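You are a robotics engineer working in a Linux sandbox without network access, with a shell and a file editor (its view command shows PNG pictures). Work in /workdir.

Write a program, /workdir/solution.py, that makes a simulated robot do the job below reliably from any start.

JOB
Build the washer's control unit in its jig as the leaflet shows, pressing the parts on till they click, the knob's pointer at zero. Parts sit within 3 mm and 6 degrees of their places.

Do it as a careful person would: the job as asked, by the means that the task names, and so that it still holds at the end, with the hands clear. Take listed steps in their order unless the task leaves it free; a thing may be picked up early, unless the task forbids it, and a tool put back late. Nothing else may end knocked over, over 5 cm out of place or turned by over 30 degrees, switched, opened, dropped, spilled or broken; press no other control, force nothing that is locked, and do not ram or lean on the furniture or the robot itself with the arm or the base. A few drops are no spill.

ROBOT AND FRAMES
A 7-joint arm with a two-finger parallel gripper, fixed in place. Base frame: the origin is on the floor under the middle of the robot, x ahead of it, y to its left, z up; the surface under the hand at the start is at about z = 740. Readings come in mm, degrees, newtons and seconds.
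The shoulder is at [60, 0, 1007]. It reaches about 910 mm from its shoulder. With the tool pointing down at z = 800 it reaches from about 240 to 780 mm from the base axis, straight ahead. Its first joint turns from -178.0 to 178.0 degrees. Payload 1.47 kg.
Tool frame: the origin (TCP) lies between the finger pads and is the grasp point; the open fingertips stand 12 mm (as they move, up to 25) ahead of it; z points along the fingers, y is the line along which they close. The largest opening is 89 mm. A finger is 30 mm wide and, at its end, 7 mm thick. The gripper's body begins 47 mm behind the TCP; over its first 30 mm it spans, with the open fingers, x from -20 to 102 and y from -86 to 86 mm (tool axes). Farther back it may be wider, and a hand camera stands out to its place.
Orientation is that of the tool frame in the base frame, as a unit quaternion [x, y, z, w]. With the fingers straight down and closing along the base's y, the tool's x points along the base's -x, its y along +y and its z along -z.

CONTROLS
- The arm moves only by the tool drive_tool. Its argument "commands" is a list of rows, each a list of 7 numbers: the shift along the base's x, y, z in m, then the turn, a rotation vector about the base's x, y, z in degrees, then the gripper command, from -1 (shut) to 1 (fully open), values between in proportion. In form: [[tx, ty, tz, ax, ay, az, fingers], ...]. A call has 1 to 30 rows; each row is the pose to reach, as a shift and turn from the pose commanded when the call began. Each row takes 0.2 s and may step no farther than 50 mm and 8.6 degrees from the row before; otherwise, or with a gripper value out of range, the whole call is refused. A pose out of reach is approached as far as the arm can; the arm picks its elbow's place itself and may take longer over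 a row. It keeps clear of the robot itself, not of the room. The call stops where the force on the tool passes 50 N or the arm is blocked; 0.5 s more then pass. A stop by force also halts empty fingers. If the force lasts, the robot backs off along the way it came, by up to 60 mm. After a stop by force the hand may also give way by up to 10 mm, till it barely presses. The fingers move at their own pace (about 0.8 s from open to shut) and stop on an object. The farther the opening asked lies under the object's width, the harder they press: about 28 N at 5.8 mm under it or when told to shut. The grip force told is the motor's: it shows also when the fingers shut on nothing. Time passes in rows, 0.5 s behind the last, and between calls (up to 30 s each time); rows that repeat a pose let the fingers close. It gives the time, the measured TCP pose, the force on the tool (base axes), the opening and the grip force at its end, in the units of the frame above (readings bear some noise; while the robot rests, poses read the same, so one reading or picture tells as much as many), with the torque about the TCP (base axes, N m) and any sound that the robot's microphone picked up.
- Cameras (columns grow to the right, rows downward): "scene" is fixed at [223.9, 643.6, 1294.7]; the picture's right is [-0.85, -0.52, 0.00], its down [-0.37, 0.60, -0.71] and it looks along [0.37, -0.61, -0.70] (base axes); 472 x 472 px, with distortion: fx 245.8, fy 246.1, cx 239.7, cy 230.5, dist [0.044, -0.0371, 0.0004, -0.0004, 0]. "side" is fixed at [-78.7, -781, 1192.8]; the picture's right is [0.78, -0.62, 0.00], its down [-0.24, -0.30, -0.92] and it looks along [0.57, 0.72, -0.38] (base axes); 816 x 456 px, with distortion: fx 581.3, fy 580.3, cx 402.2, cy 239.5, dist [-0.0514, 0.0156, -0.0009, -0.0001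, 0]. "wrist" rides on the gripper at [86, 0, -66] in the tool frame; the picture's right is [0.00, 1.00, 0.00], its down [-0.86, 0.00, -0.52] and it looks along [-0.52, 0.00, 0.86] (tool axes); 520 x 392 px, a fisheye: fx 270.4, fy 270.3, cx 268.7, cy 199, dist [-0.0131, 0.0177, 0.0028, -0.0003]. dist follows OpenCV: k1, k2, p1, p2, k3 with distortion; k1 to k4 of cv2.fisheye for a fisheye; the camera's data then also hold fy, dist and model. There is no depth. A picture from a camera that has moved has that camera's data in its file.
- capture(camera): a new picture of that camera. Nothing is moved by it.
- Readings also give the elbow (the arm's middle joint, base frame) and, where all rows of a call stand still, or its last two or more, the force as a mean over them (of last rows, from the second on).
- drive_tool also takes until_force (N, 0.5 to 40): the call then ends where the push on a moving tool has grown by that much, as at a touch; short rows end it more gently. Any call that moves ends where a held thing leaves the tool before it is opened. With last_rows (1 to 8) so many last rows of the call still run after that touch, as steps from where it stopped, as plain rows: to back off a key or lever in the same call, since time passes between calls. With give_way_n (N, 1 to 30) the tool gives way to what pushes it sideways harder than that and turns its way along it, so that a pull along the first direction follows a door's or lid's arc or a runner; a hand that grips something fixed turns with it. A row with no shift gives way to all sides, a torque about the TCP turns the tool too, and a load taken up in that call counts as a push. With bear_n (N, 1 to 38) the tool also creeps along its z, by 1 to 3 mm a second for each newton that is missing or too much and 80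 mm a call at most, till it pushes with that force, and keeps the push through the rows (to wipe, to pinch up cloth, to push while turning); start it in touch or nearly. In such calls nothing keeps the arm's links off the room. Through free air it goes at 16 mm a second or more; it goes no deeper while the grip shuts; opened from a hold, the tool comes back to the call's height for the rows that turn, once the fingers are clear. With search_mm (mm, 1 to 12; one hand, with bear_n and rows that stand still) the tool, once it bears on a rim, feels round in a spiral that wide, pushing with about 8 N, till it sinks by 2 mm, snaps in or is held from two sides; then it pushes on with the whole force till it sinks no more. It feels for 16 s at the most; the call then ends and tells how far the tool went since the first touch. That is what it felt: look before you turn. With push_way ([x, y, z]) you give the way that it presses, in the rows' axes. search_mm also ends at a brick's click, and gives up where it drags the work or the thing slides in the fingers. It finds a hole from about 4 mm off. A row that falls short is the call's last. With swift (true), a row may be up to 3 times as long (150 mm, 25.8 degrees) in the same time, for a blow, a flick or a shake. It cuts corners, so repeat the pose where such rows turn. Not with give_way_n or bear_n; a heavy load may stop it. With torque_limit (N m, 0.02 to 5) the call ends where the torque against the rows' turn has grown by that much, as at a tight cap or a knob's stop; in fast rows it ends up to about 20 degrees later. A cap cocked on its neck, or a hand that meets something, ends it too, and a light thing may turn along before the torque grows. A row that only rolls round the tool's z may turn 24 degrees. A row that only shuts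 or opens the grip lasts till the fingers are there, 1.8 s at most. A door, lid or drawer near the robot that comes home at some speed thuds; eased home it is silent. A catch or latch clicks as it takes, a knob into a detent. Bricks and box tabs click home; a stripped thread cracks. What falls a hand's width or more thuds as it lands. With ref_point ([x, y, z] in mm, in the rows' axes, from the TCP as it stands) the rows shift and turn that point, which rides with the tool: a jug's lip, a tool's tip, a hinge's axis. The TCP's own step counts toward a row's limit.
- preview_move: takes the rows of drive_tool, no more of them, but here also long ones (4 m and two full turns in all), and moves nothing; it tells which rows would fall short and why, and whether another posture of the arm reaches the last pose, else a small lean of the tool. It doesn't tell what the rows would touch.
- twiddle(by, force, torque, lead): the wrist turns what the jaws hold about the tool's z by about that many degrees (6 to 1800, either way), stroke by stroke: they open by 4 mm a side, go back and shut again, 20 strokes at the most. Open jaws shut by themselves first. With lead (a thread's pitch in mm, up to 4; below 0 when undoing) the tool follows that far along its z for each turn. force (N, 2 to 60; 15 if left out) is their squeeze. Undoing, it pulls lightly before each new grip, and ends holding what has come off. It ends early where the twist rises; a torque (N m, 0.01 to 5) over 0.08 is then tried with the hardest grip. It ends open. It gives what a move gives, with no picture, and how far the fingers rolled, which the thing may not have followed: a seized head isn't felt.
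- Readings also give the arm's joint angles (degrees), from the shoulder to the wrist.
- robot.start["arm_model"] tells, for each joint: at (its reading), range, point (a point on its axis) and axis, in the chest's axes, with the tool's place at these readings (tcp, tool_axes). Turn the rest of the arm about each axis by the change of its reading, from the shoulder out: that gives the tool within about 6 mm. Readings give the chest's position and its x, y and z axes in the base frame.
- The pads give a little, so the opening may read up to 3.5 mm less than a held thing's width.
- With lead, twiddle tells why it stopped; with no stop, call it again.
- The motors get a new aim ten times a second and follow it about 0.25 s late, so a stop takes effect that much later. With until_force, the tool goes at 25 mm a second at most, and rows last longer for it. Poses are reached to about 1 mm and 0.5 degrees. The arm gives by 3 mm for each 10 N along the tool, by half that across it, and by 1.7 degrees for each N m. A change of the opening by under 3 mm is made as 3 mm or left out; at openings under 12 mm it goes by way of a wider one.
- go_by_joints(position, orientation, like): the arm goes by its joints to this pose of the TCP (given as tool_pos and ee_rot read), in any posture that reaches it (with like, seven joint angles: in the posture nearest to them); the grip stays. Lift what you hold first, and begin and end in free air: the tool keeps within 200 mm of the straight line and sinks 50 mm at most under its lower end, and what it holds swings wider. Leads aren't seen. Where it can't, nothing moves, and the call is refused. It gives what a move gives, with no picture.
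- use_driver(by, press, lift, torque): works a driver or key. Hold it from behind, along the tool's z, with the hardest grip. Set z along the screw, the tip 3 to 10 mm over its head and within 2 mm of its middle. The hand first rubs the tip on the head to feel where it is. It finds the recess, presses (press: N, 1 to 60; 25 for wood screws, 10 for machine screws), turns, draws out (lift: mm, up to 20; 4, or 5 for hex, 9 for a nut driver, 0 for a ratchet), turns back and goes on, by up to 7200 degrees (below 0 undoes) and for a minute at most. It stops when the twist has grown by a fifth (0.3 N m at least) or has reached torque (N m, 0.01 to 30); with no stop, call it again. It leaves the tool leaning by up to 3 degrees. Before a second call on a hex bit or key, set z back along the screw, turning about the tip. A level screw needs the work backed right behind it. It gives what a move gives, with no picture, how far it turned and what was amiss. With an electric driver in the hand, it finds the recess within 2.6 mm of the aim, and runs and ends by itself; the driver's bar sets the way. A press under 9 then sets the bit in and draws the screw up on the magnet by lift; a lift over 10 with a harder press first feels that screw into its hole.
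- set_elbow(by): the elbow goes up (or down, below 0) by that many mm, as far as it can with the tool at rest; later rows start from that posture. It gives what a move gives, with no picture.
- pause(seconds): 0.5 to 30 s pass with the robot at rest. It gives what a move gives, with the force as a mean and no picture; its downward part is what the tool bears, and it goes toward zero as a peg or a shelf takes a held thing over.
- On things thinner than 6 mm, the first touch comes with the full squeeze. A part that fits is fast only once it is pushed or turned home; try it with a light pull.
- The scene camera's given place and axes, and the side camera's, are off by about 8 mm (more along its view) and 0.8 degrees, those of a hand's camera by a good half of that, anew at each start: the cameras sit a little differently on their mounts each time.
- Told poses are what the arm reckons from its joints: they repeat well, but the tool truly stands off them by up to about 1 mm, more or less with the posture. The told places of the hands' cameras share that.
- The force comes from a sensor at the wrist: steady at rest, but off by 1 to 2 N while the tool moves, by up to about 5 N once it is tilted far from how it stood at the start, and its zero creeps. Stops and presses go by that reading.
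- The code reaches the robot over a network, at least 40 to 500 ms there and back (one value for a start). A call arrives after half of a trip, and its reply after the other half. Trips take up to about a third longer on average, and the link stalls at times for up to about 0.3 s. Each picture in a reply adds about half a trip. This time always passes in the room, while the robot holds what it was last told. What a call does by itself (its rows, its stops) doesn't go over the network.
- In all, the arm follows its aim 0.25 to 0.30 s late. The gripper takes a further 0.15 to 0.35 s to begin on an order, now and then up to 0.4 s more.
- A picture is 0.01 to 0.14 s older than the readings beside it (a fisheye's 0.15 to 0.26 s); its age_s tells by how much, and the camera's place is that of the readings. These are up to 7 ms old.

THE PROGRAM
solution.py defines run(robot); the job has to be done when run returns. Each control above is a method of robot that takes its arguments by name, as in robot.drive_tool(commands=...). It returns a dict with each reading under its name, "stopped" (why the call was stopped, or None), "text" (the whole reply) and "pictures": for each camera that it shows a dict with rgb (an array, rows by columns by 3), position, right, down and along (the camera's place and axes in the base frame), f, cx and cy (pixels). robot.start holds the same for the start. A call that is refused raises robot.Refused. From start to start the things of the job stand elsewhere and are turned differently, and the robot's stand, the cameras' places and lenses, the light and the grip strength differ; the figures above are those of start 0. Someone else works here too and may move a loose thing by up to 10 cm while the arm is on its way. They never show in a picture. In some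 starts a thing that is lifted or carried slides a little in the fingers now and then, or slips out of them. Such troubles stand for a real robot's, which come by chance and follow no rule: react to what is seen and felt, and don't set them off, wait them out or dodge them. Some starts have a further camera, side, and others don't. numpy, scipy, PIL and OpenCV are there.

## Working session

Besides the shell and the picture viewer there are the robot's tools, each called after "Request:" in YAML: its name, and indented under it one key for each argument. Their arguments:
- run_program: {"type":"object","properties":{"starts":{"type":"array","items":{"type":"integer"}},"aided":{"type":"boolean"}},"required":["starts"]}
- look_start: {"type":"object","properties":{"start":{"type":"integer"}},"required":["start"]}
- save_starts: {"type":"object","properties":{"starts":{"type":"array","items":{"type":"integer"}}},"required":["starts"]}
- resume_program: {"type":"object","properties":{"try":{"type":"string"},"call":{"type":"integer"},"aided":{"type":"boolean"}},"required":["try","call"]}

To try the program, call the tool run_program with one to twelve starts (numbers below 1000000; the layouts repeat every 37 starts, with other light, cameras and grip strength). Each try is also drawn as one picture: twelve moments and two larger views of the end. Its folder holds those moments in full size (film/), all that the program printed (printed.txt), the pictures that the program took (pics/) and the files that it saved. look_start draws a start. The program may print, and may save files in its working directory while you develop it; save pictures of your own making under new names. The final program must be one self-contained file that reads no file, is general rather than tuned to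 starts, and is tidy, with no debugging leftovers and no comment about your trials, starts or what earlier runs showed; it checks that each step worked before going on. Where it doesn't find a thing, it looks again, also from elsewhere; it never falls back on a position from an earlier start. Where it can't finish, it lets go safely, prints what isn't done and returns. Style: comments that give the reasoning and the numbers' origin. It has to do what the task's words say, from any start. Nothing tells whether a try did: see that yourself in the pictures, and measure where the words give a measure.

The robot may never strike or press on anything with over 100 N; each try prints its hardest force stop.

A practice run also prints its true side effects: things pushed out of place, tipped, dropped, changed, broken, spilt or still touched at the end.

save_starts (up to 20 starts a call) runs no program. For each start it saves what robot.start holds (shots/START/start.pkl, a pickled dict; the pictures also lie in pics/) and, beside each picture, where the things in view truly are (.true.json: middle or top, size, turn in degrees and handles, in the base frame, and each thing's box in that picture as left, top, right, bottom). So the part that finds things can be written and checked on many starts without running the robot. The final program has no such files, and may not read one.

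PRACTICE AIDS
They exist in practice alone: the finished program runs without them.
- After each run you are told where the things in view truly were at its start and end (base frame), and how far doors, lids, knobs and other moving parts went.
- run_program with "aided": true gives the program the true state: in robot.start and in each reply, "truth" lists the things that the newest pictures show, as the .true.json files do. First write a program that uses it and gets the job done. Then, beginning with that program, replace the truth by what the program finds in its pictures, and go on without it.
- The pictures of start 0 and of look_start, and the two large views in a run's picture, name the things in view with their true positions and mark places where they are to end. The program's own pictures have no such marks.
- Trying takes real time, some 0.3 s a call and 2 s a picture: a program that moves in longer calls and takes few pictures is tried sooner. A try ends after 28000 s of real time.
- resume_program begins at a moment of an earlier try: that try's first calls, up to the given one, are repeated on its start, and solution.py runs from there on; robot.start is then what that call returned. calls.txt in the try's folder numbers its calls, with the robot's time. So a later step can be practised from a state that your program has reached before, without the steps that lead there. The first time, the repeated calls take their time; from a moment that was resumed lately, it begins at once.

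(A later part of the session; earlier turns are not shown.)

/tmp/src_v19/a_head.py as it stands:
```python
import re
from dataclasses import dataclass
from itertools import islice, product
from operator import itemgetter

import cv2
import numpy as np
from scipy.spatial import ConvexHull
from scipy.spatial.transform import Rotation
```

```bash
cd /workdir; cat src/j_build.py
```

```text
# ---------------------------------------------------------------- the job

class Stuck(Exception):
    """The job can't go on."""


class Builder:
    CAMERA = np.array([86, 0, -66])     # in the tool frame, from the task
    SURE = 0.38     # a right fit has a support of 0.5 or more, a misplaced one of under 0.3

    def __init__(self, robot):
        self.arm = Arm(robot)
        self.kinematics = self.arm.kinematics
        self.bench = Bench(level=740.0)     # the task's rough figure, till the fingers have felt it
        self.planner = Planner(self.kinematics, self.bench)
        self.unit = {}      # the jig and the long parts in it, by kind
        self.held = None    # the part in the fingers, with its frame in the tool's
        self.grasp = None
        self.origin = None  # where that part was picked up
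        self.sank = False   # whether it went all the way down onto its seat
        self.last_views = []    # of the unit, after the last step
        self.tumbled = set()    # the kinds of which a part may have fallen over

    def say(self, *words):
        pass

    # ------------------------------------------------------------ moving and looking

    def rise(self):
        above = self.planner.raised(self.arm.aim)
        if above[2, 3] > self.arm.aim[2, 3] + 1:
            self.arm.line(above, 40)

    def travel(self, target):
        """Straight up, by the joints to over the target, and straight down. Tells whether it got there."""
        arm, planner = self.arm, self.planner
        self.rise()
        points = hand_points(arm.opening)[::3]
        if self.held:
            points = np.vstack([points, self.held.bulk.points()[::5]])
        posture = self.kinematics.solve(planner.raised(target))
        if posture is None:
            return False
        return all(arm.by_joints(stop) for stop in planner.route(arm.joints, posture, points)) and arm.line(target, 40)

    def look(self):
        return self.bench.balance(self.arm.look())

    def overlook(self, radius, bearing, lean):
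        """A picture from 330 mm over the bench, as a list of one; empty if the arm can't get there."""
        eye = self.kinematics.at_polar(radius, bearing, self.bench.level + 330)
        self.arm.open_to(89)
        return [self.arm.look()] if self.travel(hand(eye, bearing, lean) @ shift(*-self.CAMERA)) else []

    def sweep(self, offset):
        """Pictures of all that the arm reaches, in a near and a far ring."""
        return [view for radius, lean, bearings in ((400, 14, range(-50, 91, 35)), (530, 43, range(95, -56, -30)))
                for bearing in bearings for view in self.overlook(radius, bearing + offset, lean)]

    def view_along(self, frame):
        """Pictures from over both ends of something as long as the jig, or those that the arm can take."""
        arm, views = self.arm, {}
        arm.open_to(89)
        for yaw in sorted((yaw_of(frame), yaw_of(frame) + 180), key=lambda yaw: -direction(yaw) @ arm.aim[:3, 0]):
            if self.travel(hand((*frame[:2, 3], self.bench.level + 165), yaw) @ shift(35)):
                views[yaw] = self.look()
        return [views[yaw] for yaw in sorted(views)]

    def take_stock(self, views):
        """Finds the loose parts anew in a sweep's pictures."""
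        bench = self.bench
        bench.things = []
        # Each long part is blanked once found, so that one grey strip is not taken for another.
        for kind in (FASCIA, BOARD, HOUSING):
            if kind not in self.unit:
                thing = bench.find_long(kind, Plan(views, self.kinematics.shoulder, 960, bench.level + 8, bench.large()), views)
                bench.things += [thing] if thing else []
        for view in views:
            bench.update(view)
        self.say('stock', len(bench.things), bench.things)

    def survey(self):
        bench, shoulder = self.bench, self.kinematics.shoulder
        for offset in (0, 17, -17):
            views = self.sweep(offset)
            bench.learn_mat(views)
            views = [bench.balance(view) for view in views]
            plan = Plan(views, shoulder, 960, bench.level + 8)
            jig, bench.leaflet = bench.find_long(JIG, plan, views), bench.find_leaflet(plan, views)
            if jig and self.calibrate(jig.frame):
                break
        else:
            raise Stuck('the jig was not found')
        for view in views:
            view.remount(self.arm.mount)
        plan = Plan(views, shoulder, 960, bench.level)
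        bench.edge, bench.leaflet = plan.outline(), bench.find_leaflet(plan, views)
        self.take_stock(views)
        self.last_views = self.view_along(bench.jig)

    def calibrate(self, jig):
        """Feels the jig's height, and finds how the camera sits from pictures of the jig."""
        arm, bench = self.arm, self.bench
        yaw, views = yaw_of(jig), []
        for x, height, turned, lean in ((-30, 150, 0, 0), (-90, 70, 0, 0), (0, 150, 90, 25), (90, 70, 180, 0), (30, 150, 180, 0)):
            if self.travel(hand(apply(jig, (x, 0, 8)), yaw + turned, lean) @ shift(z=-height)):
                views.append(arm.look())
        arm.open_to(18)
        plate = hand(apply(jig, (0, 0, 8 + tip_depth(18))), yaw + 180)
        arm.line(shift(z=15) @ plate, 40)
        touched = not arm.line(shift(z=-15) @ plate, 3, until_force=3)
        level = arm.tool[2, 3] - tip_depth(arm.opening) - 8
        arm.line(shift(z=30) @ plate)
        if not touched:
            return False
        bench.level = jig[2, 3] = level
        mount, frame, support = fit_mount(views, JIG.shape, jig)
        self.say('calibrated', level, mount[:3, 3], turn_of(mount), frame[:2, 3], yaw_of(frame), support)
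        if support > 0.5:
            arm.mount, bench.jig = mount, frame
            self.unit = {JIG: Thing(JIG, frame)}
        return support > 0.5

    # ------------------------------------------------------------ picking up

    def known(self, kind):
        return [thing for thing in self.bench.things if thing.kind is kind and thing.belief]

    def find(self, kind):
        """A loose part of this kind that can be taken, the surest and nearest; if none is known, it is searched for."""
        for offset in (17, -17, 0):
            if not self.known(kind):
                self.take_stock([self.bench.balance(view) for view in self.sweep(offset)])
        if not self.known(kind):
            raise Stuck(f'no {kind.name} was found')
        things = sorted(self.known(kind), key=lambda thing: gap(thing.frame, self.bench.jig) - 600 * thing.belief)
        return next((thing for thing in things if self.planner.plan(thing, self.arm.joints)), things[0])

    def view_round(self, point):
        """Two pictures of the surroundings of a place, a near and a far one."""
        views = []
        for beyond in (-70, 70):
            radius = self.kinematics.radius(point) + beyond
            eye = np.clip(radius - 60, 400, 530)
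            # The fingers take up the lower part of the picture, so the place is put 14 degrees
            # above the camera's axis, which itself lies 31 degrees under the fingers' line.
            lean = np.clip(np.degrees(np.arctan2(radius - eye, 330)) + 17, 10, 55)
            views += [self.bench.balance(view) for view in self.overlook(eye, self.kinematics.bearing(point), lean)]
        return views

    def look_round(self, kind, point):
        """Looks for a part round the place where it was lost from sight."""
        bench, views = self.bench, self.view_round(point)
        if views and kind.long:
            thing = bench.find_long(kind, Plan(views, point, 320, bench.level + 8, bench.large()), views)
            bench.things += [thing] if thing else []
        for view in views:
            bench.update(view)
        self.say('looked round', self.known(kind))

    def look_again(self, thing, others):
        """The part as a new picture shows it, or None if it is not there."""
        bench, kind, view = self.bench, thing.kind, self.look()
        thing.distance = np.inf
        bench.update(view, others)
        if thing in bench.things:
            # It makes no spot of its own if it is long, or joins a neighbour in the picture.
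            turning = 2.5 if kind.long else 12 if kind.period or not thing.upright else 0
            thing.frame, support = fit(view, kind.shape, thing.frame, (6, 6, 0, 0, 0, turning),
                                       thing.frame[:3, :3] if kind.long else np.eye(3))
            if kind.long:
                support *= bench.marked(thing, [view], 2) ** 0.5
            thing.belief, thing.distance = support * (support > self.SURE), np.linalg.norm(thing.middle - view.eye)
            self.say('refitted', thing, support)
            if kind.long and not thing.belief:
                bench.things.remove(thing)
        seen = min(self.known(kind), key=lambda other: gap(other.frame, thing.frame), default=None)
        if seen and gap(seen.frame, thing.frame) < 130 and seen.distance < 350:
            if kind is RING and seen.frame[:3, 2] @ thing.frame[:3, 2] < -0.5:      # a picture doesn't tell its top
                seen.frame = seen.overturned()
            return seen
        self.look_round(kind, thing.middle)
        return None

    def examine(self, thing):
        """Pictures of a part from three sides; from one alone, a part that has fallen over may seem upright."""
        self.arm.open_to(89)
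        bearing = self.kinematics.bearing(thing.middle)
        # 80 mm aside, the camera looks down at about 50 degrees and sees top and side alike.
        return [self.look() for turned in (-120, 0, 120)
                if self.travel(self.planner.raised(hand(thing.middle, bearing + turned) @ shift(80)))]

    def fetch(self, kind):
        """Takes a part as its seat needs it, first standing it up or bringing it nearer if need be."""
        arm, planner = self.arm, self.planner
        thing, others, retaken = None, [], False
        for attempt in range(20):
            if thing is None:
                thing, others = self.find(kind), []
            if not thing.upright and kind is not SELECTOR:      # which is delivered lying
                self.tumbled.add(kind)
            if kind in self.tumbled and not kind.long and not others:
                others = self.examine(thing)
                thing = self.look_again(thing, others[:-1]) if others else thing
                self.say('examined', len(others), thing)
                if thing is None:
                    continue
            plan = planner.plan(thing, arm.joints)
            if plan is None:
                self.say('NOTE no plan', thing)
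                self.bench.things.remove(thing)
                self.look_round(kind, thing.middle)
                thing = None
                continue
            arm.open_to(plan[0].opening)
            hover = planner.hover(plan[0].tool, kind.long)
            thing = self.look_again(thing, others) if self.travel(hover) else None
            plan = thing and planner.plan(thing, arm.joints)
            self.say('seen', kind.name, thing, plan)
            if not plan:
                continue
            grasp, place = plan
            # The picture should be fresh when the fingers go down. If it calls for a grasp a long
            # way off, another is taken from there; but only once, as two grasps may be equally good.
            step = inverse(hover) @ planner.hover(grasp.tool, kind.long)
            if np.linalg.norm(step[:3, 3]) > 45 or np.linalg.norm(turn_of(step)) > 35:
                retaken = not retaken
                if retaken or not self.travel(hover @ step):
                    continue
            others, retaken = [], False
            # The pads give by up to 3.5 mm, but mostly by under 1; a fallen part's height and width differ by 1.5 or more.
            wary = kind in self.tumbled and not kind.long and attempt < 8
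            if not self.grip(thing, grasp, 4.5 if place else 1.3 if wary else 3.5):
                continue
            if place is None:
                return
            thing = self.lay_down(*place)
        raise Stuck(f'the {kind.name} could not be picked up')

    def grip(self, thing, grasp, tolerance=4.5):
        """Goes down to a part and shuts on it. Tells whether it holds the part, as wide as planned within the tolerance."""
        arm, fishing = self.arm, grasp.use == 'fish'
        arm.open_to(grasp.opening)
        before = grasp.tool @ shift(z=-self.planner.APPROACH)
        arm.line(before, 35)
        touched = not arm.line(grasp.tool, 5, until_force=5)
        # A touch near the end is the fingertips on what the part lies on; an earlier one, on a part.
        if np.linalg.norm((grasp.tool - arm.tool)[:3, 3]) > (2.5 if touched and not fishing else 6):
            self.say('descent stopped', (grasp.tool - arm.tool)[:3, 3])
            arm.line(before)
            return False
        if touched:
            self.say('touched', (grasp.tool - arm.tool)[:3, 3], arm.reply['force'])
            arm.line(shift(z=0.7) @ arm.tool)
        arm.open_to(0)
        arm.stay(1)
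        self.say('gripped', arm.opening, grasp.width, arm.reply['grasp_force'], (inverse(grasp.tool) @ arm.tool)[:3, 3])
        # The pads centre and square the part; along them, it stays where it was.
        along = (inverse(arm.tool) @ grasp.tool)[:3, 3] * (1, 0, 1)
        self.held, self.grasp = Thing(thing.kind, shift(*along) @ inverse(grasp.tool) @ thing.frame), grasp
        if fishing:
            good = arm.opening > 5
        else:
            # The fingers would also shut on a long part that has been moved along itself.
            good = abs(arm.opening - grasp.width) < tolerance and (
                not thing.kind.long or self.fit_held(self.look())[1] > self.SURE)
        if not good:
            self.say('NOTE bad grip')
            self.let_go(max(arm.opening + 6, grasp.opening))
            return False
        arm.load = arm.opening
        self.bench.things = [other for other in self.bench.things if other is not thing]
        return True

    def lay_down(self, released, settled):
        """Sets the held part down on the bench, by touch. Returns it as a loose thing."""
        arm, thing = self.arm, Thing(self.held.kind, settled)
        tool = released @ inverse(self.held.frame)
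        if self.travel(shift(z=26) @ tool):
            arm.line(shift(z=-4) @ tool, 4, until_force=4)
            self.say('laid', (arm.tool - tool)[:3, 3], arm.reply['force'], arm.opening)
        self.let_go(self.grasp.opening)
        self.bench.things.append(thing)
        return thing

    def put_back(self):
        """Lays a part that is held upright back on the bench."""
        thing = self.carried()
        level = Thing(thing.kind, flat(*thing.frame[:3, 3], yaw_of(thing.frame)))
        grasp = Grasp(level.frame @ inverse(self.held.frame), self.grasp.width, 'shift')
        place = self.planner.resting_place(level, grasp) or (self.origin, self.origin)
        return self.lay_down(*place)

    def let_go(self, opening):
        arm = self.arm
        self.held = arm.load = None
        arm.open_to(opening)
        arm.stay(1)
        arm.line(arm.aim @ shift(z=-self.planner.APPROACH), 16)

    # ------------------------------------------------------------ fitting

    def carried(self):
        return self.held and Thing(self.held.kind, self.arm.tool @ self.held.frame)

    def refit_base(self, views, base):
        """Measures a long part in the unit anew: it has a millimetre of play. Tells whether it was seen."""
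        covers = [(thing.shape, thing.frame) for thing in (*self.unit.values(), self.carried()) if thing and thing is not base]
        fits = [fit(view, base.shape, base.frame, (2.5, 2.5, 0, 0, 0, 0.8), base.frame[:3, :3], covers) for view in views]
        self.say('base', base.kind.name, *[((inverse(self.bench.jig) @ frame)[:2, 3], yaw_of(inverse(self.bench.jig) @ frame), support) for frame, support in fits])
        frames = [frame for frame, support in fits if support > self.SURE]
        if frames:
            mean = np.mean(frames, 0)
            base.frame = flat(*mean[:3, 3], yaw_of(mean))
        return bool(frames)

    def fit_held(self, view):
        """The held part's frame in the tool's as the picture shows it, and the support."""
        kind, frame = self.held.kind, view.tool @ self.held.frame
        if kind.long:       # shift, tilt and skew are too many for one search, so they take turns
            plays = (4, 1.5, 6, 0, 0, 0), (6, 0, 10, 0, 7, 0), (2, 1.5, 0, 0, 0, 1), (2, 0, 2, 0, 1.5, 0)
        else:               # on a small part, a slide down the fingers looks like one along them
            plays = [(5, 1, 0, 0, 0, 10 if kind is KNOB else 3 if kind.period else 0)]
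        for play in plays:
            frame, support = fit(view, kind.shape, frame, play, view.tool[:3, :3])
        self.say('held', (inverse(view.tool) @ frame - self.held.frame)[:3, 3], turn_of(inverse(view.tool) @ frame @ inverse(self.held.frame)), support)
        return inverse(view.tool) @ frame, support

    def measure_held(self, view):
        """Takes note of how the part sits in the fingers now. Tells whether it sits well enough to be fitted."""
        held = self.held
        frame, support = self.fit_held(view)
        change, middle = frame @ inverse(held.frame), apply(held.frame, (held.kind.body[0], 0, 0))
        # Between the pads it can only slide in their plane, and tilt about the line of the fingers.
        slide, tilt = (apply(change, middle) - middle) * (1, 0, 1), turn_of(change)[1]
        slid = np.linalg.norm(slide)
        if support < self.SURE or slid > 2.5 and not held.kind.long:
            self.say('SLID?', slide, support)
            return False
        if held.kind.long and max(slid, abs(tilt)) > 1.5:
            self.say('SLID', slide, tilt)
            held.frame = pose(middle + slide) @ spin(y=tilt) @ pose(-middle) @ held.frame
            return slid < 7 and abs(tilt) < 5
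        # Nothing has slid. The picture before the grasp and this one are equally good, to 0.5 mm; so they are averaged.
        held.frame = pose(held.frame[:3, 3] + (slide[0] / 2, 0, 0), (frame if held.kind is KNOB else held.frame)[:3, :3])
        return True

    def seated(self, seat):
        """The tool's pose with the held part on the seat: fingers across the unit, the camera over its middle."""
        held, kind = self.held.frame, self.held.kind
        turns = np.arange(0, 360, kind.period) if kind.period else [half - yaw_of(inverse(held)) for half in (0, 180)]
        inward = -np.sign(apply(inverse(self.bench.jig), seat[:3, 3])[0] + 5) * seat[:3, 0]
        return max((seat @ spin(z=turned) @ inverse(held) for turned in turns), key=lambda tool: tool[:3, 0] @ inward)

    def press(self, target):
        """Lowers the held part onto its seat and presses it home. Tells whether it is home."""
        arm, catches = self.arm, self.held.kind not in (HOUSING, BOARD)

        def height():
            return arm.tool[2, 3] - target[2, 3]

        state = lambda name: self.say(name, (inverse(target) @ arm.tool)[:3, 3] * (1, 1, -1), turn_of(inverse(target) @ arm.tool), arm.reply['force'], arm.snapped, arm.opening)
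        arm.snapped = False
        arm.sink(target, 18, 4)
        state('touch')
        # Giving way sideways, the part follows its chamfers. It then rests on its catch,
        # 1.3 mm up, or on the rim of its peg or socket, 5 mm up.
        arm.stay(5, bear_n=14, give_way_n=1)
        state('light')
        if height() > 2.8 and not arm.snapped:
            arm.stay(3, bear_n=14, search_mm=4)
            state('search')
        for force, highest in ((28, 6), (37, 2.8), (37, 2.8)):
            # Over 5 mm aside, it has slid off its peg rather than onto it.
            if catches and not arm.snapped and height() < highest and gap(arm.tool, target) < 5:
                arm.stay(5, bear_n=force, give_way_n=1)
                state('press')
        arm.relax()
        state('unloaded')
        self.sank = height() < 0 and gap(arm.tool, target) < 3
        return arm.snapped if catches else height() < 2.2

    def insert(self, base, x, z, fussy):
        """Sets the held part on its seat and presses it home. Tells whether that worked; if not, it is still held."""
        arm, kind = self.arm, self.held.kind
        self.sank = False
        for _ in range(2):
            if not self.travel(shift(z=26) @ self.seated(base.frame @ shift(x, 0, z))):
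                return False
            view = self.look()
            if not kind.long:
                self.refit_base([view], base)
            if not self.measure_held(view) and fussy:
                return False
            target = self.seated(base.frame @ shift(x, 0, z))
            if self.press(target):
                self.let_go(arm.opening + 8)
                return True
            arm.line(shift(z=26) @ target, 8)
        return False

    def inspect(self, kind, base, x, z):
        """Tells whether a part has stayed home since the fingers left it; if so, it counts as part of the unit."""
        views, seat = self.view_along(self.bench.jig), base.frame @ shift(x, 0, z)
        if kind.long:
            self.unit[kind] = Thing(kind, seat)
        seen = {each: self.refit_base(views, self.unit[each])
                for each in ((FASCIA,) if FASCIA in self.unit else (HOUSING, BOARD)) if each in self.unit}
        if not kind.long:
            self.say('inspected', *[((inverse(base.frame @ shift(x, 0, z)) @ frame)[:2, 3], yaw_of(inverse(base.frame) @ frame), support) for frame, support in (fit(view, kind.shape, base.frame @ shift(x, 0, z), (3, 3, 0, 0, 0, 10 if kind.period else 0), seat[:3, :3]) for view in views)])
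        # Housing and board only lie in their places; the others' catches are heard to snap in, or to pop out again.
        if not (seen[kind] if kind in (HOUSING, BOARD) else self.arm.snapped):
            self.say('NOTE not home')
            self.unit.pop(kind, None)
            return False
        if not kind.long:
            base.shape = base.shape.joined(kind.shape, x, z)
        self.last_views = views
        return True

    def zero_knob(self, seat):
        """Checks the fitted knob's pointer, and turns it to zero if it is off by more than twice the fit's 1.7 degrees."""
        for _ in range(4):
            view = min(self.last_views, key=lambda view: gap(view.camera, seat))
            frame, support = max((fit(view, KNOB.shape, seat @ spin(z=turned), (2, 2, 0, 0, 0, 12), seat[:3, :3])
                                  for turned in range(0, 360, 20)), key=itemgetter(1))
            off = yaw_of(inverse(seat) @ frame)
            self.say('pointer', off, support)
            if abs(off) < 3.5 or support < self.SURE:
                return
            height = seat[2, 3] - self.bench.level + KNOB.tips
            tool = self.planner.set_down(hand(seat[:3, 3], yaw_of(seat) + off / 2), KNOB.size[0], height)
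            grasp = Grasp(tool, KNOB.size[0], 'seat')
            self.arm.open_to(grasp.opening)
            if self.travel(self.planner.raised(tool)) and self.grip(Thing(KNOB, seat), grasp):
                self.arm.line(tool @ spin(z=off), torque_limit=0.4)     # the tool's z points down
                self.say('NOTE turned', turn_of(inverse(tool) @ self.arm.tool), self.arm.reply['torque'], self.arm.reply['stopped'])
                self.let_go(grasp.opening)
            self.last_views = self.view_along(self.bench.jig)
        print("The knob's pointer is not at zero.")

    # ------------------------------------------------------------ after a slip

    def recover(self, kind, point):
        """Finds a part that left the fingers over the point, and lays it on the mat if it lies on anything else."""
        self.held = self.arm.load = None
        self.tumbled.add(kind)
        self.rise()
        self.arm.stay(3)
        for attempt in range(6):
            thing, grasps = self.stray_long(kind, point) if kind.long else self.stray_small(kind, point)
            self.say('stray', thing, grasps[:1], thing and thing.frame[2])
            if not grasps:
                return
            # Each failure is answered with another grasp.
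            grasp, point = grasps[3 * attempt % len(grasps)], thing.middle
            self.arm.open_to(grasp.opening)
            if self.travel(self.planner.raised(grasp.tool)) and self.grip(thing, grasp):
                # Giving way, the hand centres on the part; pushed sideways, that would lift what it sits on.
                self.arm.stay(4, give_way_n=1)
                self.say('centred', (inverse(grasp.tool) @ self.arm.tool)[:3, 3], turn_of(inverse(grasp.tool) @ self.arm.tool), self.arm.reply['force'], self.arm.opening)
                self.arm.aim = self.arm.tool
                self.arm.line(shift(z=30) @ self.arm.aim, 5, until_force=8)
                self.put_back()
                return

    def solids(self):
        return [solid for thing in (*self.unit.values(), *self.bench.things) for solid in thing.solids]

    def stray_small(self, kind, point):
        """A stand-in for a small part on the jig, whose pose is unknown, and grasps of it; none if it is not there."""
        self.look_round(kind, point)
        footprint = self.bench.footprint(self.view_along(self.bench.jig), self.last_views)
        self.say('footprint', None if footprint is None else (apply(inverse(self.bench.jig), footprint.mean(0)), len(footprint)))
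        if footprint is None:
            return None, []
        middle = footprint.mean(0)
        # A part on the mat right beside the jig casts its shadow on it.
        if any(thing.bulk.distances(middle[None])[0] < 15 for thing in self.known(kind)):
            return None, []
        grasps = self.planner.fishing(footprint, yaw_of(self.bench.jig) + np.arange(0, 360, 15),
                                      max(self.bench.level + 2, middle[2] - 12), self.solids())
        return Thing(kind, pose(middle - 12 * UP)), grasps

    def stray_long(self, kind, point):
        """A long part and grasps of it; none if it lies flat on the mat."""
        bench = self.bench
        views = self.view_along(bench.jig)
        befores = self.last_views if len(views) == len(self.last_views) else []
        views += self.view_round(point)
        frame = bench.cover(kind, views, befores, point)
        thing = bench.find_askew(kind, frame, self.view_along(frame) + views)
        if thing is None:
            return None, []
        if thing.points[:, 2].max() < bench.level + kind.points[:, 2].max() + 4:
            thing.frame = flat(*thing.frame[:2, 3], bench.level, yaw_of(thing.frame))
            bench.things.append(thing)
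            return thing, []
        x, length, width, height = kind.body
        foot = apply(thing.frame, lattice((x - 15, x + 15), (-width / 2, width / 2), (0,)))
        yaw = yaw_of(thing.frame)
        grasps = self.planner.fishing(foot + height / 2 * thing.frame[:3, 2], (yaw, yaw + 180),
                                      foot[:, 2].mean() + kind.tips, self.solids())
        # The pads will take out its roll, but not its pitch.
        thing.frame = flat(*thing.frame[:3, 3], yaw) @ spin(y=-np.degrees(np.arcsin(thing.frame[2, 0])))
        return thing, grasps

    # ------------------------------------------------------------ the steps

    def build(self, step):
        kind, onto, x, z = step
        base, lost_at = self.unit[onto], None
        for attempt in range(8):
            try:
                if lost_at is not None:
                    self.recover(kind, lost_at)
                self.fetch(kind)
                self.origin, lost_at = self.carried().frame, None
                # A part that looks out of place is taken anew; if it keeps looking so, it is tried all the same.
                if not self.insert(base, x, z, fussy=attempt % 3 < 2):
                    thing = self.put_back()
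                    # Upside down, the ring slips right over its rim and meets no catch.
                    if kind is RING and kind in self.tumbled and self.sank:
                        thing.frame = thing.overturned()
                    self.tumbled.add(kind)
                    if not self.refit_base(self.view_along(self.bench.jig), base):
                        raise Stuck(f'the {onto.name} has left its place')
                elif self.inspect(kind, base, x, z):
                    if kind is KNOB:
                        self.zero_knob(base.frame @ shift(x, 0, z))
                    return
                else:
                    lost_at = apply(base.frame, (x, 0, z))
            except Dropped:
                lost_at, self.held = self.carried().middle, None
                self.say('DROPPED', lost_at, apply(inverse(self.bench.jig), lost_at))
        raise Stuck(f'the {kind.name} did not go home')

    def withdraw(self):
        """Leaves nothing in the hand, and the hand clear of everything."""
        try:
            if self.held:
                self.put_back()
        except Dropped:
            self.held = None
        self.rise()


def run(robot):
    builder, done = Builder(robot), 0
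    try:
        builder.survey()
        for step in STEPS:
            builder.build(step)
            done += 1
    except (Stuck, robot.Refused) as trouble:
        print(f'Stopped: {trouble}. Not fitted:', ', '.join(step[0].name for step in STEPS[done:]))
    builder.withdraw()
```

```bash
cd /workdir; cat src/a_head.py src/b_geom.py src/c_shape.py src/d_view.py
```

```text
import re
from dataclasses import dataclass
from itertools import islice, product, zip_longest
from operator import itemgetter

import cv2
import numpy as np
from scipy.spatial import ConvexHull
from scipy.spatial.transform import Rotation


# ---------------------------------------------------------------- geometry
# Poses are 4 x 4 matrices, lengths are in mm and angles in degrees.

UP = np.array([0.0, 0.0, 1.0])


def turn(vector):
    """The rotation matrix of a rotation vector."""
    return cv2.Rodrigues(np.radians(np.array(vector, float)))[0]


def turn_of(matrix):
    """The rotation vector of a rotation matrix."""
    return Rotation.from_matrix(matrix[:3, :3]).as_rotvec(degrees=True)


def pose(position=(0, 0, 0), rotation=None):
    out = np.eye(4)
    out[:3, 3] = position
    if rotation is not None:
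        out[:3, :3] = rotation
    return out


def shift(x=0.0, y=0.0, z=0.0):
    return pose((x, y, z))


def spin(x=0.0, y=0.0, z=0.0):
    return pose(rotation=turn((x, y, z)))


def flat(x, y, z, yaw=0.0):
    return pose((x, y, z), turn((0, 0, yaw)))


def inverse(frame):
    return pose(-frame[:3, :3].T @ frame[:3, 3], frame[:3, :3].T)


def apply(frame, points):
    return np.asarray(points, float) @ frame[:3, :3].T + frame[:3, 3]


def nudged(frame, step):
    """The frame shifted by step[:3] and turned by step[3:], in its own axes."""
    return frame @ pose(step[:3], turn(step[3:6]))


def wrap(angle, period=360.0):
    return (angle + period / 2) % period - period / 2


def heading(vector):
    return float(np.degrees(np.arctan2(vector[1], vector[0])))


def direction(yaw):
    return np.array([np.cos(np.radians(yaw)), np.sin(np.radians(yaw)), 0.0])


def yaw_of(frame):
    return heading(frame[:3, 0])


def angle_between(a, b):
    return float(np.degrees(np.arccos(np.clip(np.dot(a, b), -1, 1))))


def lattice(xs, ys, zs):
    return np.array(list(product(xs, ys, zs)), float)


def gap(a, b):
    """The distance of two poses, seen from above."""
    return float(np.linalg.norm(a[:2, 3] - b[:2, 3]))


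# ---------------------------------------------------------------- shapes

CORNERS = ((-1, -1), (1, -1), (1, 1), (-1, 1))


class Shape:
    """A rigid thing as the camera sees it: its edges, and the solids that hide them."""

    def __init__(self, spacing=1.0):
        self.spacing = spacing
        self.points, self.tangents, self.brighter = [], [], []
        self.boxes, self.drums = [], []

    def edge(self, points, tangents, brighter=0):
        """brighter is 1 if, seen from above, the edge's left side is the brighter one; -1: the right; 0: either."""
        self.points.append(points)
        self.tangents.append(tangents)
        self.brighter.append(brighter)
        return self

    def line(self, a, b, brighter=0):
        a, b = np.array(a, float), np.array(b, float)
        length = np.linalg.norm(b - a)
        count = max(2, int(length / self.spacing))
        # Corners are blurred in a picture, so the samples keep 0.8 mm off them.
        along = np.linspace(0.8, length - 0.8, count)[:, None] / length
        return self.edge(a + along * (b - a), np.tile((b - a) / length, (count, 1)), brighter)

    def outline(self, corners, z, brighter=0):
        for a, b in zip(corners, corners[1:] + corners[:1]):
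            self.line((*a, z), (*b, z), brighter)
        return self

    def rectangle(self, x, y, length, width, z, brighter=0):
        """Like a circle, it runs anticlockwise: its left side is its inside."""
        return self.outline([(x + i * length / 2, y + j * width / 2) for i, j in CORNERS], z, brighter)

    def circle(self, x, y, diameter, z, brighter=0):
        a = np.linspace(0, 2 * np.pi, max(16, int(np.pi * diameter / self.spacing)), endpoint=False)
        return self.edge(np.c_[x + diameter / 2 * np.cos(a), y + diameter / 2 * np.sin(a), 0 * a + z],
                         np.c_[-np.sin(a), np.cos(a), 0 * a], brighter)

    def solid(self, x, y, length, width, low, high):
        self.boxes.append([[x - length / 2, y - width / 2, low], [x + length / 2, y + width / 2, high]])
        return self

    def box(self, x, y, length, width, low, high, hollow=False):
        self.rectangle(x, y, length, width, high).rectangle(x, y, length, width, low)
        if high - low > 4:
            for i, j in CORNERS:
                corner = (x + i * length / 2, y + j * width / 2)
                self.line((*corner, low), (*corner, high))
        if not hollow:
            return self.solid(x, y, length, width, low, high)
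        for side in (-1, 1):
            self.solid(x, y + side * (width / 2 - 2), length, 4, low, high)
            self.solid(x + side * (length / 2 - 2), y, 4, width, low, high)
        return self

    def drum(self, x, y, diameter, low, high, bevel=0.0):
        """An upright cylinder, its top edge bevelled at 45 degrees."""
        self.circle(x, y, diameter - 2 * bevel, high).circle(x, y, diameter, low)
        self.drums.append((x, y, diameter / 2, low, high - bevel))
        if bevel:
            self.circle(x, y, diameter, high - bevel)
            self.drums.append((x, y, diameter / 2 - bevel, high - bevel, high))
        return self

    def joined(self, other, x, z):
        """A new shape: this one with the other set on it."""
        both, offset = Shape(self.spacing), np.array([x, 0, z])
        both.points = self.points + [points + offset for points in other.points]
        both.tangents, both.brighter = self.tangents + other.tangents, self.brighter + other.brighter
        both.boxes = self.boxes + [np.array(box) + offset for box in other.boxes]
        both.drums = self.drums + [np.array(drum) + (x, 0, 0, z, z) for drum in other.drums]
        return both

    def hides(self, eye, points, margin=-0.15):
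        """Which of the points the solids, grown by the margin, hide from the eye."""
        ray = points - eye
        ray = np.where(np.abs(ray) < 1e-9, 1e-9, ray)
        hidden = np.zeros(len(points), bool)
        for low, high in self.boxes:
            a, b = (np.array(low) - margin - eye) / ray, (np.array(high) + margin - eye) / ray
            enter, leave = np.minimum(a, b).max(1), np.maximum(a, b).min(1)
            hidden |= (enter < leave) & (enter < 1) & (leave > 0)
        for x, y, radius, low, high in self.drums:
            off = eye[:2] - (x, y)
            square = (ray[:, :2] ** 2).sum(1)
            middle = -(ray[:, :2] @ off) / square
            spread = middle ** 2 - (off @ off - (radius + margin) ** 2) / square
            half = np.sqrt(np.maximum(spread, 0))
            a, b = (low - margin - eye[2]) / ray[:, 2], (high + margin - eye[2]) / ray[:, 2]
            enter = np.maximum(middle - half, np.minimum(a, b))
            leave = np.minimum(middle + half, np.maximum(a, b))
            hidden |= (spread > 0) & (enter < leave) & (enter < 1) & (leave > 0)
        return hidden

    def edges(self, eye):
        """The points, tangents, edge numbers and brighter sides of what the eye sees."""
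        points, tangents = list(self.points), list(self.tangents)
        for x, y, radius, low, high in self.drums:
            distance = np.hypot(eye[0] - x, eye[1] - y)
            if distance > 1.5 * radius and high - low > 2:
                z = np.linspace(low + 0.8, high - 0.8, max(2, int((high - low) / self.spacing)))
                for side in (-1, 1):
                    a = np.arctan2(eye[1] - y, eye[0] - x) + side * np.arccos(radius / distance)
                    points.append(np.c_[0 * z + x + radius * np.cos(a), 0 * z + y + radius * np.sin(a), z])
                    tangents.append(np.tile(UP, (len(z), 1)))
        number = np.concatenate([np.full(len(p), i) for i, p in enumerate(points)])
        brighter = np.r_[self.brighter, np.zeros(len(points))][number]
        points, tangents = np.vstack(points), np.vstack(tangents)
        seen = ~self.hides(eye, points)
        return points[seen], tangents[seen], number[seen], brighter[seen]


@dataclass
class Bulk:
    """The room that something takes up: a box or a drum, by the frame at its middle and its half sizes."""
    frame: np.ndarray
    half: np.ndarray
    round: bool = False

    def points(self):
        return apply(self.frame, lattice(*(np.linspace(-half, half, int(half / 6) + 2) for half in self.half)))

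    def distances(self, points):
        """How far each of the points is from it; below zero if inside."""
        local = np.abs(apply(inverse(self.frame), points))
        if self.round:
            local[..., 0], local[..., 1] = np.hypot(local[..., 0], local[..., 1]), 0
        over = local - self.half
        return np.linalg.norm(np.maximum(over, 0), axis=-1) + np.minimum(over.max(-1), 0)

    def top_over(self, points):
        """The height of its top if it stands over or under any of the points; else zero."""
        middle = self.frame[2, 3]
        over = self.distances(points * (1, 1, 0) + middle * UP).min() < 0
        return over * (middle + np.abs(self.frame[2, :3]) @ self.half)

    def hides(self, eye, points, margin):
        (x, y, z), to_own = self.half, inverse(self.frame)
        return Shape().solid(0, 0, 2 * x, 2 * y, -z, z).hides(apply(to_own, eye), apply(to_own, points), margin)


def clearance(points, bulks):
    return min((bulk.distances(points).min() for bulk in bulks), default=np.inf)

# ---------------------------------------------------------------- pictures

# How far the fingertips stand ahead of the TCP at each opening, found by
# touching the bench with them.
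TIP_DEPTH = ((0, 8, 18, 31, 44, 58, 71, 89), (24.5, 25.0, 25.3, 24.9, 23.9, 21.7, 18.5, 12.3))


def tip_depth(opening):
    return float(np.interp(opening, *TIP_DEPTH))


def finger_solids(opening):
    """The fingers and their links in the tool frame (30 mm wide, 7 mm thick at the end)."""
    tip, solids = tip_depth(opening), Shape()
    for side in (-1, 1):
        solids.solid(0, side * (opening / 2 + 4), 30, 8, tip - 60, tip)
        solids.solid(0, side * (opening / 2 + 20), 38, 32, -70, tip - 42)
    return solids.solid(0, 0, 76, 170, -110, -47)


class View:
    """A picture of the wrist camera, with the tool's pose and opening at that time."""

    def __init__(self, picture, tool, opening, mount):
        self.rgb = picture['rgb']
        # The square root evens out the grain between dark and bright parts.
        self.tones = cv2.GaussianBlur(np.sqrt(self.rgb.astype(np.float32) + 6) * 16, (0, 0), 0.6)
        logs = np.log(cv2.GaussianBlur(self.rgb.astype(np.float32), (0, 0), 0.9) + 3)
        # Blueness, greenness and brightness as logarithms: light and exposure only add to them.
        self.tints = logs @ np.float32([[-1, 0, 1], [-0.5, 1, -0.5], [1 / 3, 1 / 3, 1 / 3]]).T
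        self.focal = np.array([picture['f'], picture['fy']])
        self.centre = np.array([picture['cx'], picture['cy']])
        self.dist = np.array(picture['dist'], float)
        axes = np.stack([picture[name] for name in ('right', 'down', 'along')], 1)
        self.told = pose(picture['position'], Rotation.from_matrix(axes).as_matrix())
        self.tool, self.opening = tool, opening
        self.fingers = finger_solids(opening)
        self.remount(mount)

    def remount(self, mount):
        """Corrects the told camera pose by the mounting error."""
        self.camera = self.told @ mount
        self.eye = self.camera[:3, 3]

    def bend(self, angle):
        square = angle ** 2
        return angle * (1 + square * np.polyval(self.dist[::-1], square))

    def project(self, points, camera=None):
        camera = self.camera if camera is None else camera
        local = (points - camera[:3, 3]) @ camera[:3, :3]
        off_axis = np.hypot(local[..., 0], local[..., 1]) + 1e-9
        scale = self.bend(np.minimum(np.arctan2(off_axis, local[..., 2]), 1.5)) / off_axis
        return self.centre + self.focal * local[..., :2] * scale[..., None]

    def rays(self, pixels):
        local = (np.asarray(pixels, float) - self.centre) / self.focal
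        bent = np.linalg.norm(local, axis=-1, keepdims=True) + 1e-9
        angle = bent
        for _ in range(6):
            angle = angle + bent - self.bend(angle)
        return np.concatenate([local / bent * np.sin(angle), np.cos(angle)], -1) @ self.camera[:3, :3].T

    def on_level(self, pixels, z):
        rays = self.rays(pixels)
        return self.eye + rays * (z - self.eye[2]) / np.minimum(rays[..., 2:], -1e-3)

    def inside(self, pixels, border=5):
        """Whether pixels lie in the picture and in the lens's image circle."""
        rows, columns = self.rgb.shape[:2]
        u, v = pixels[..., 0], pixels[..., 1]
        return ((u > border) & (u < columns - 1 - border) & (v > border) & (v < rows - 1 - border)
                & (np.hypot(u - columns / 2, v - rows / 2) < 0.53 * columns - border))

    def shows(self, points, margin=1.5):
        to_tool = inverse(self.tool)
        return self.inside(self.project(points)) & ~self.fingers.hides(
            apply(to_tool, self.eye), apply(to_tool, points), margin)

    def sample(self, pixels, image=None):
        pixels = pixels.astype(np.float32)
        return cv2.remap(self.tones if image is None else image, pixels[..., 0], pixels[..., 1],
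                         cv2.INTER_LINEAR, borderMode=cv2.BORDER_REPLICATE)

    def silhouette(self, points):
        """The mask of the points' hull."""
        hull = cv2.convexHull(np.int32(16 * self.project(points)))
        return cv2.fillConvexPoly(np.zeros(self.rgb.shape[:2], np.uint8), hull, 1, shift=4) > 0


def grown(mask, pixels):
    return cv2.dilate(np.uint8(mask), np.ones((2 * pixels + 1,) * 2)) > 0


def pixels_of(mask):
    return np.argwhere(mask)[:, ::-1]


def centre_of(mask, otherwise=None):
    moments = cv2.moments(mask.view(np.uint8), True)
    return np.array([moments['m10'], moments['m01']]) / moments['m00'] if moments['m00'] else otherwise
```

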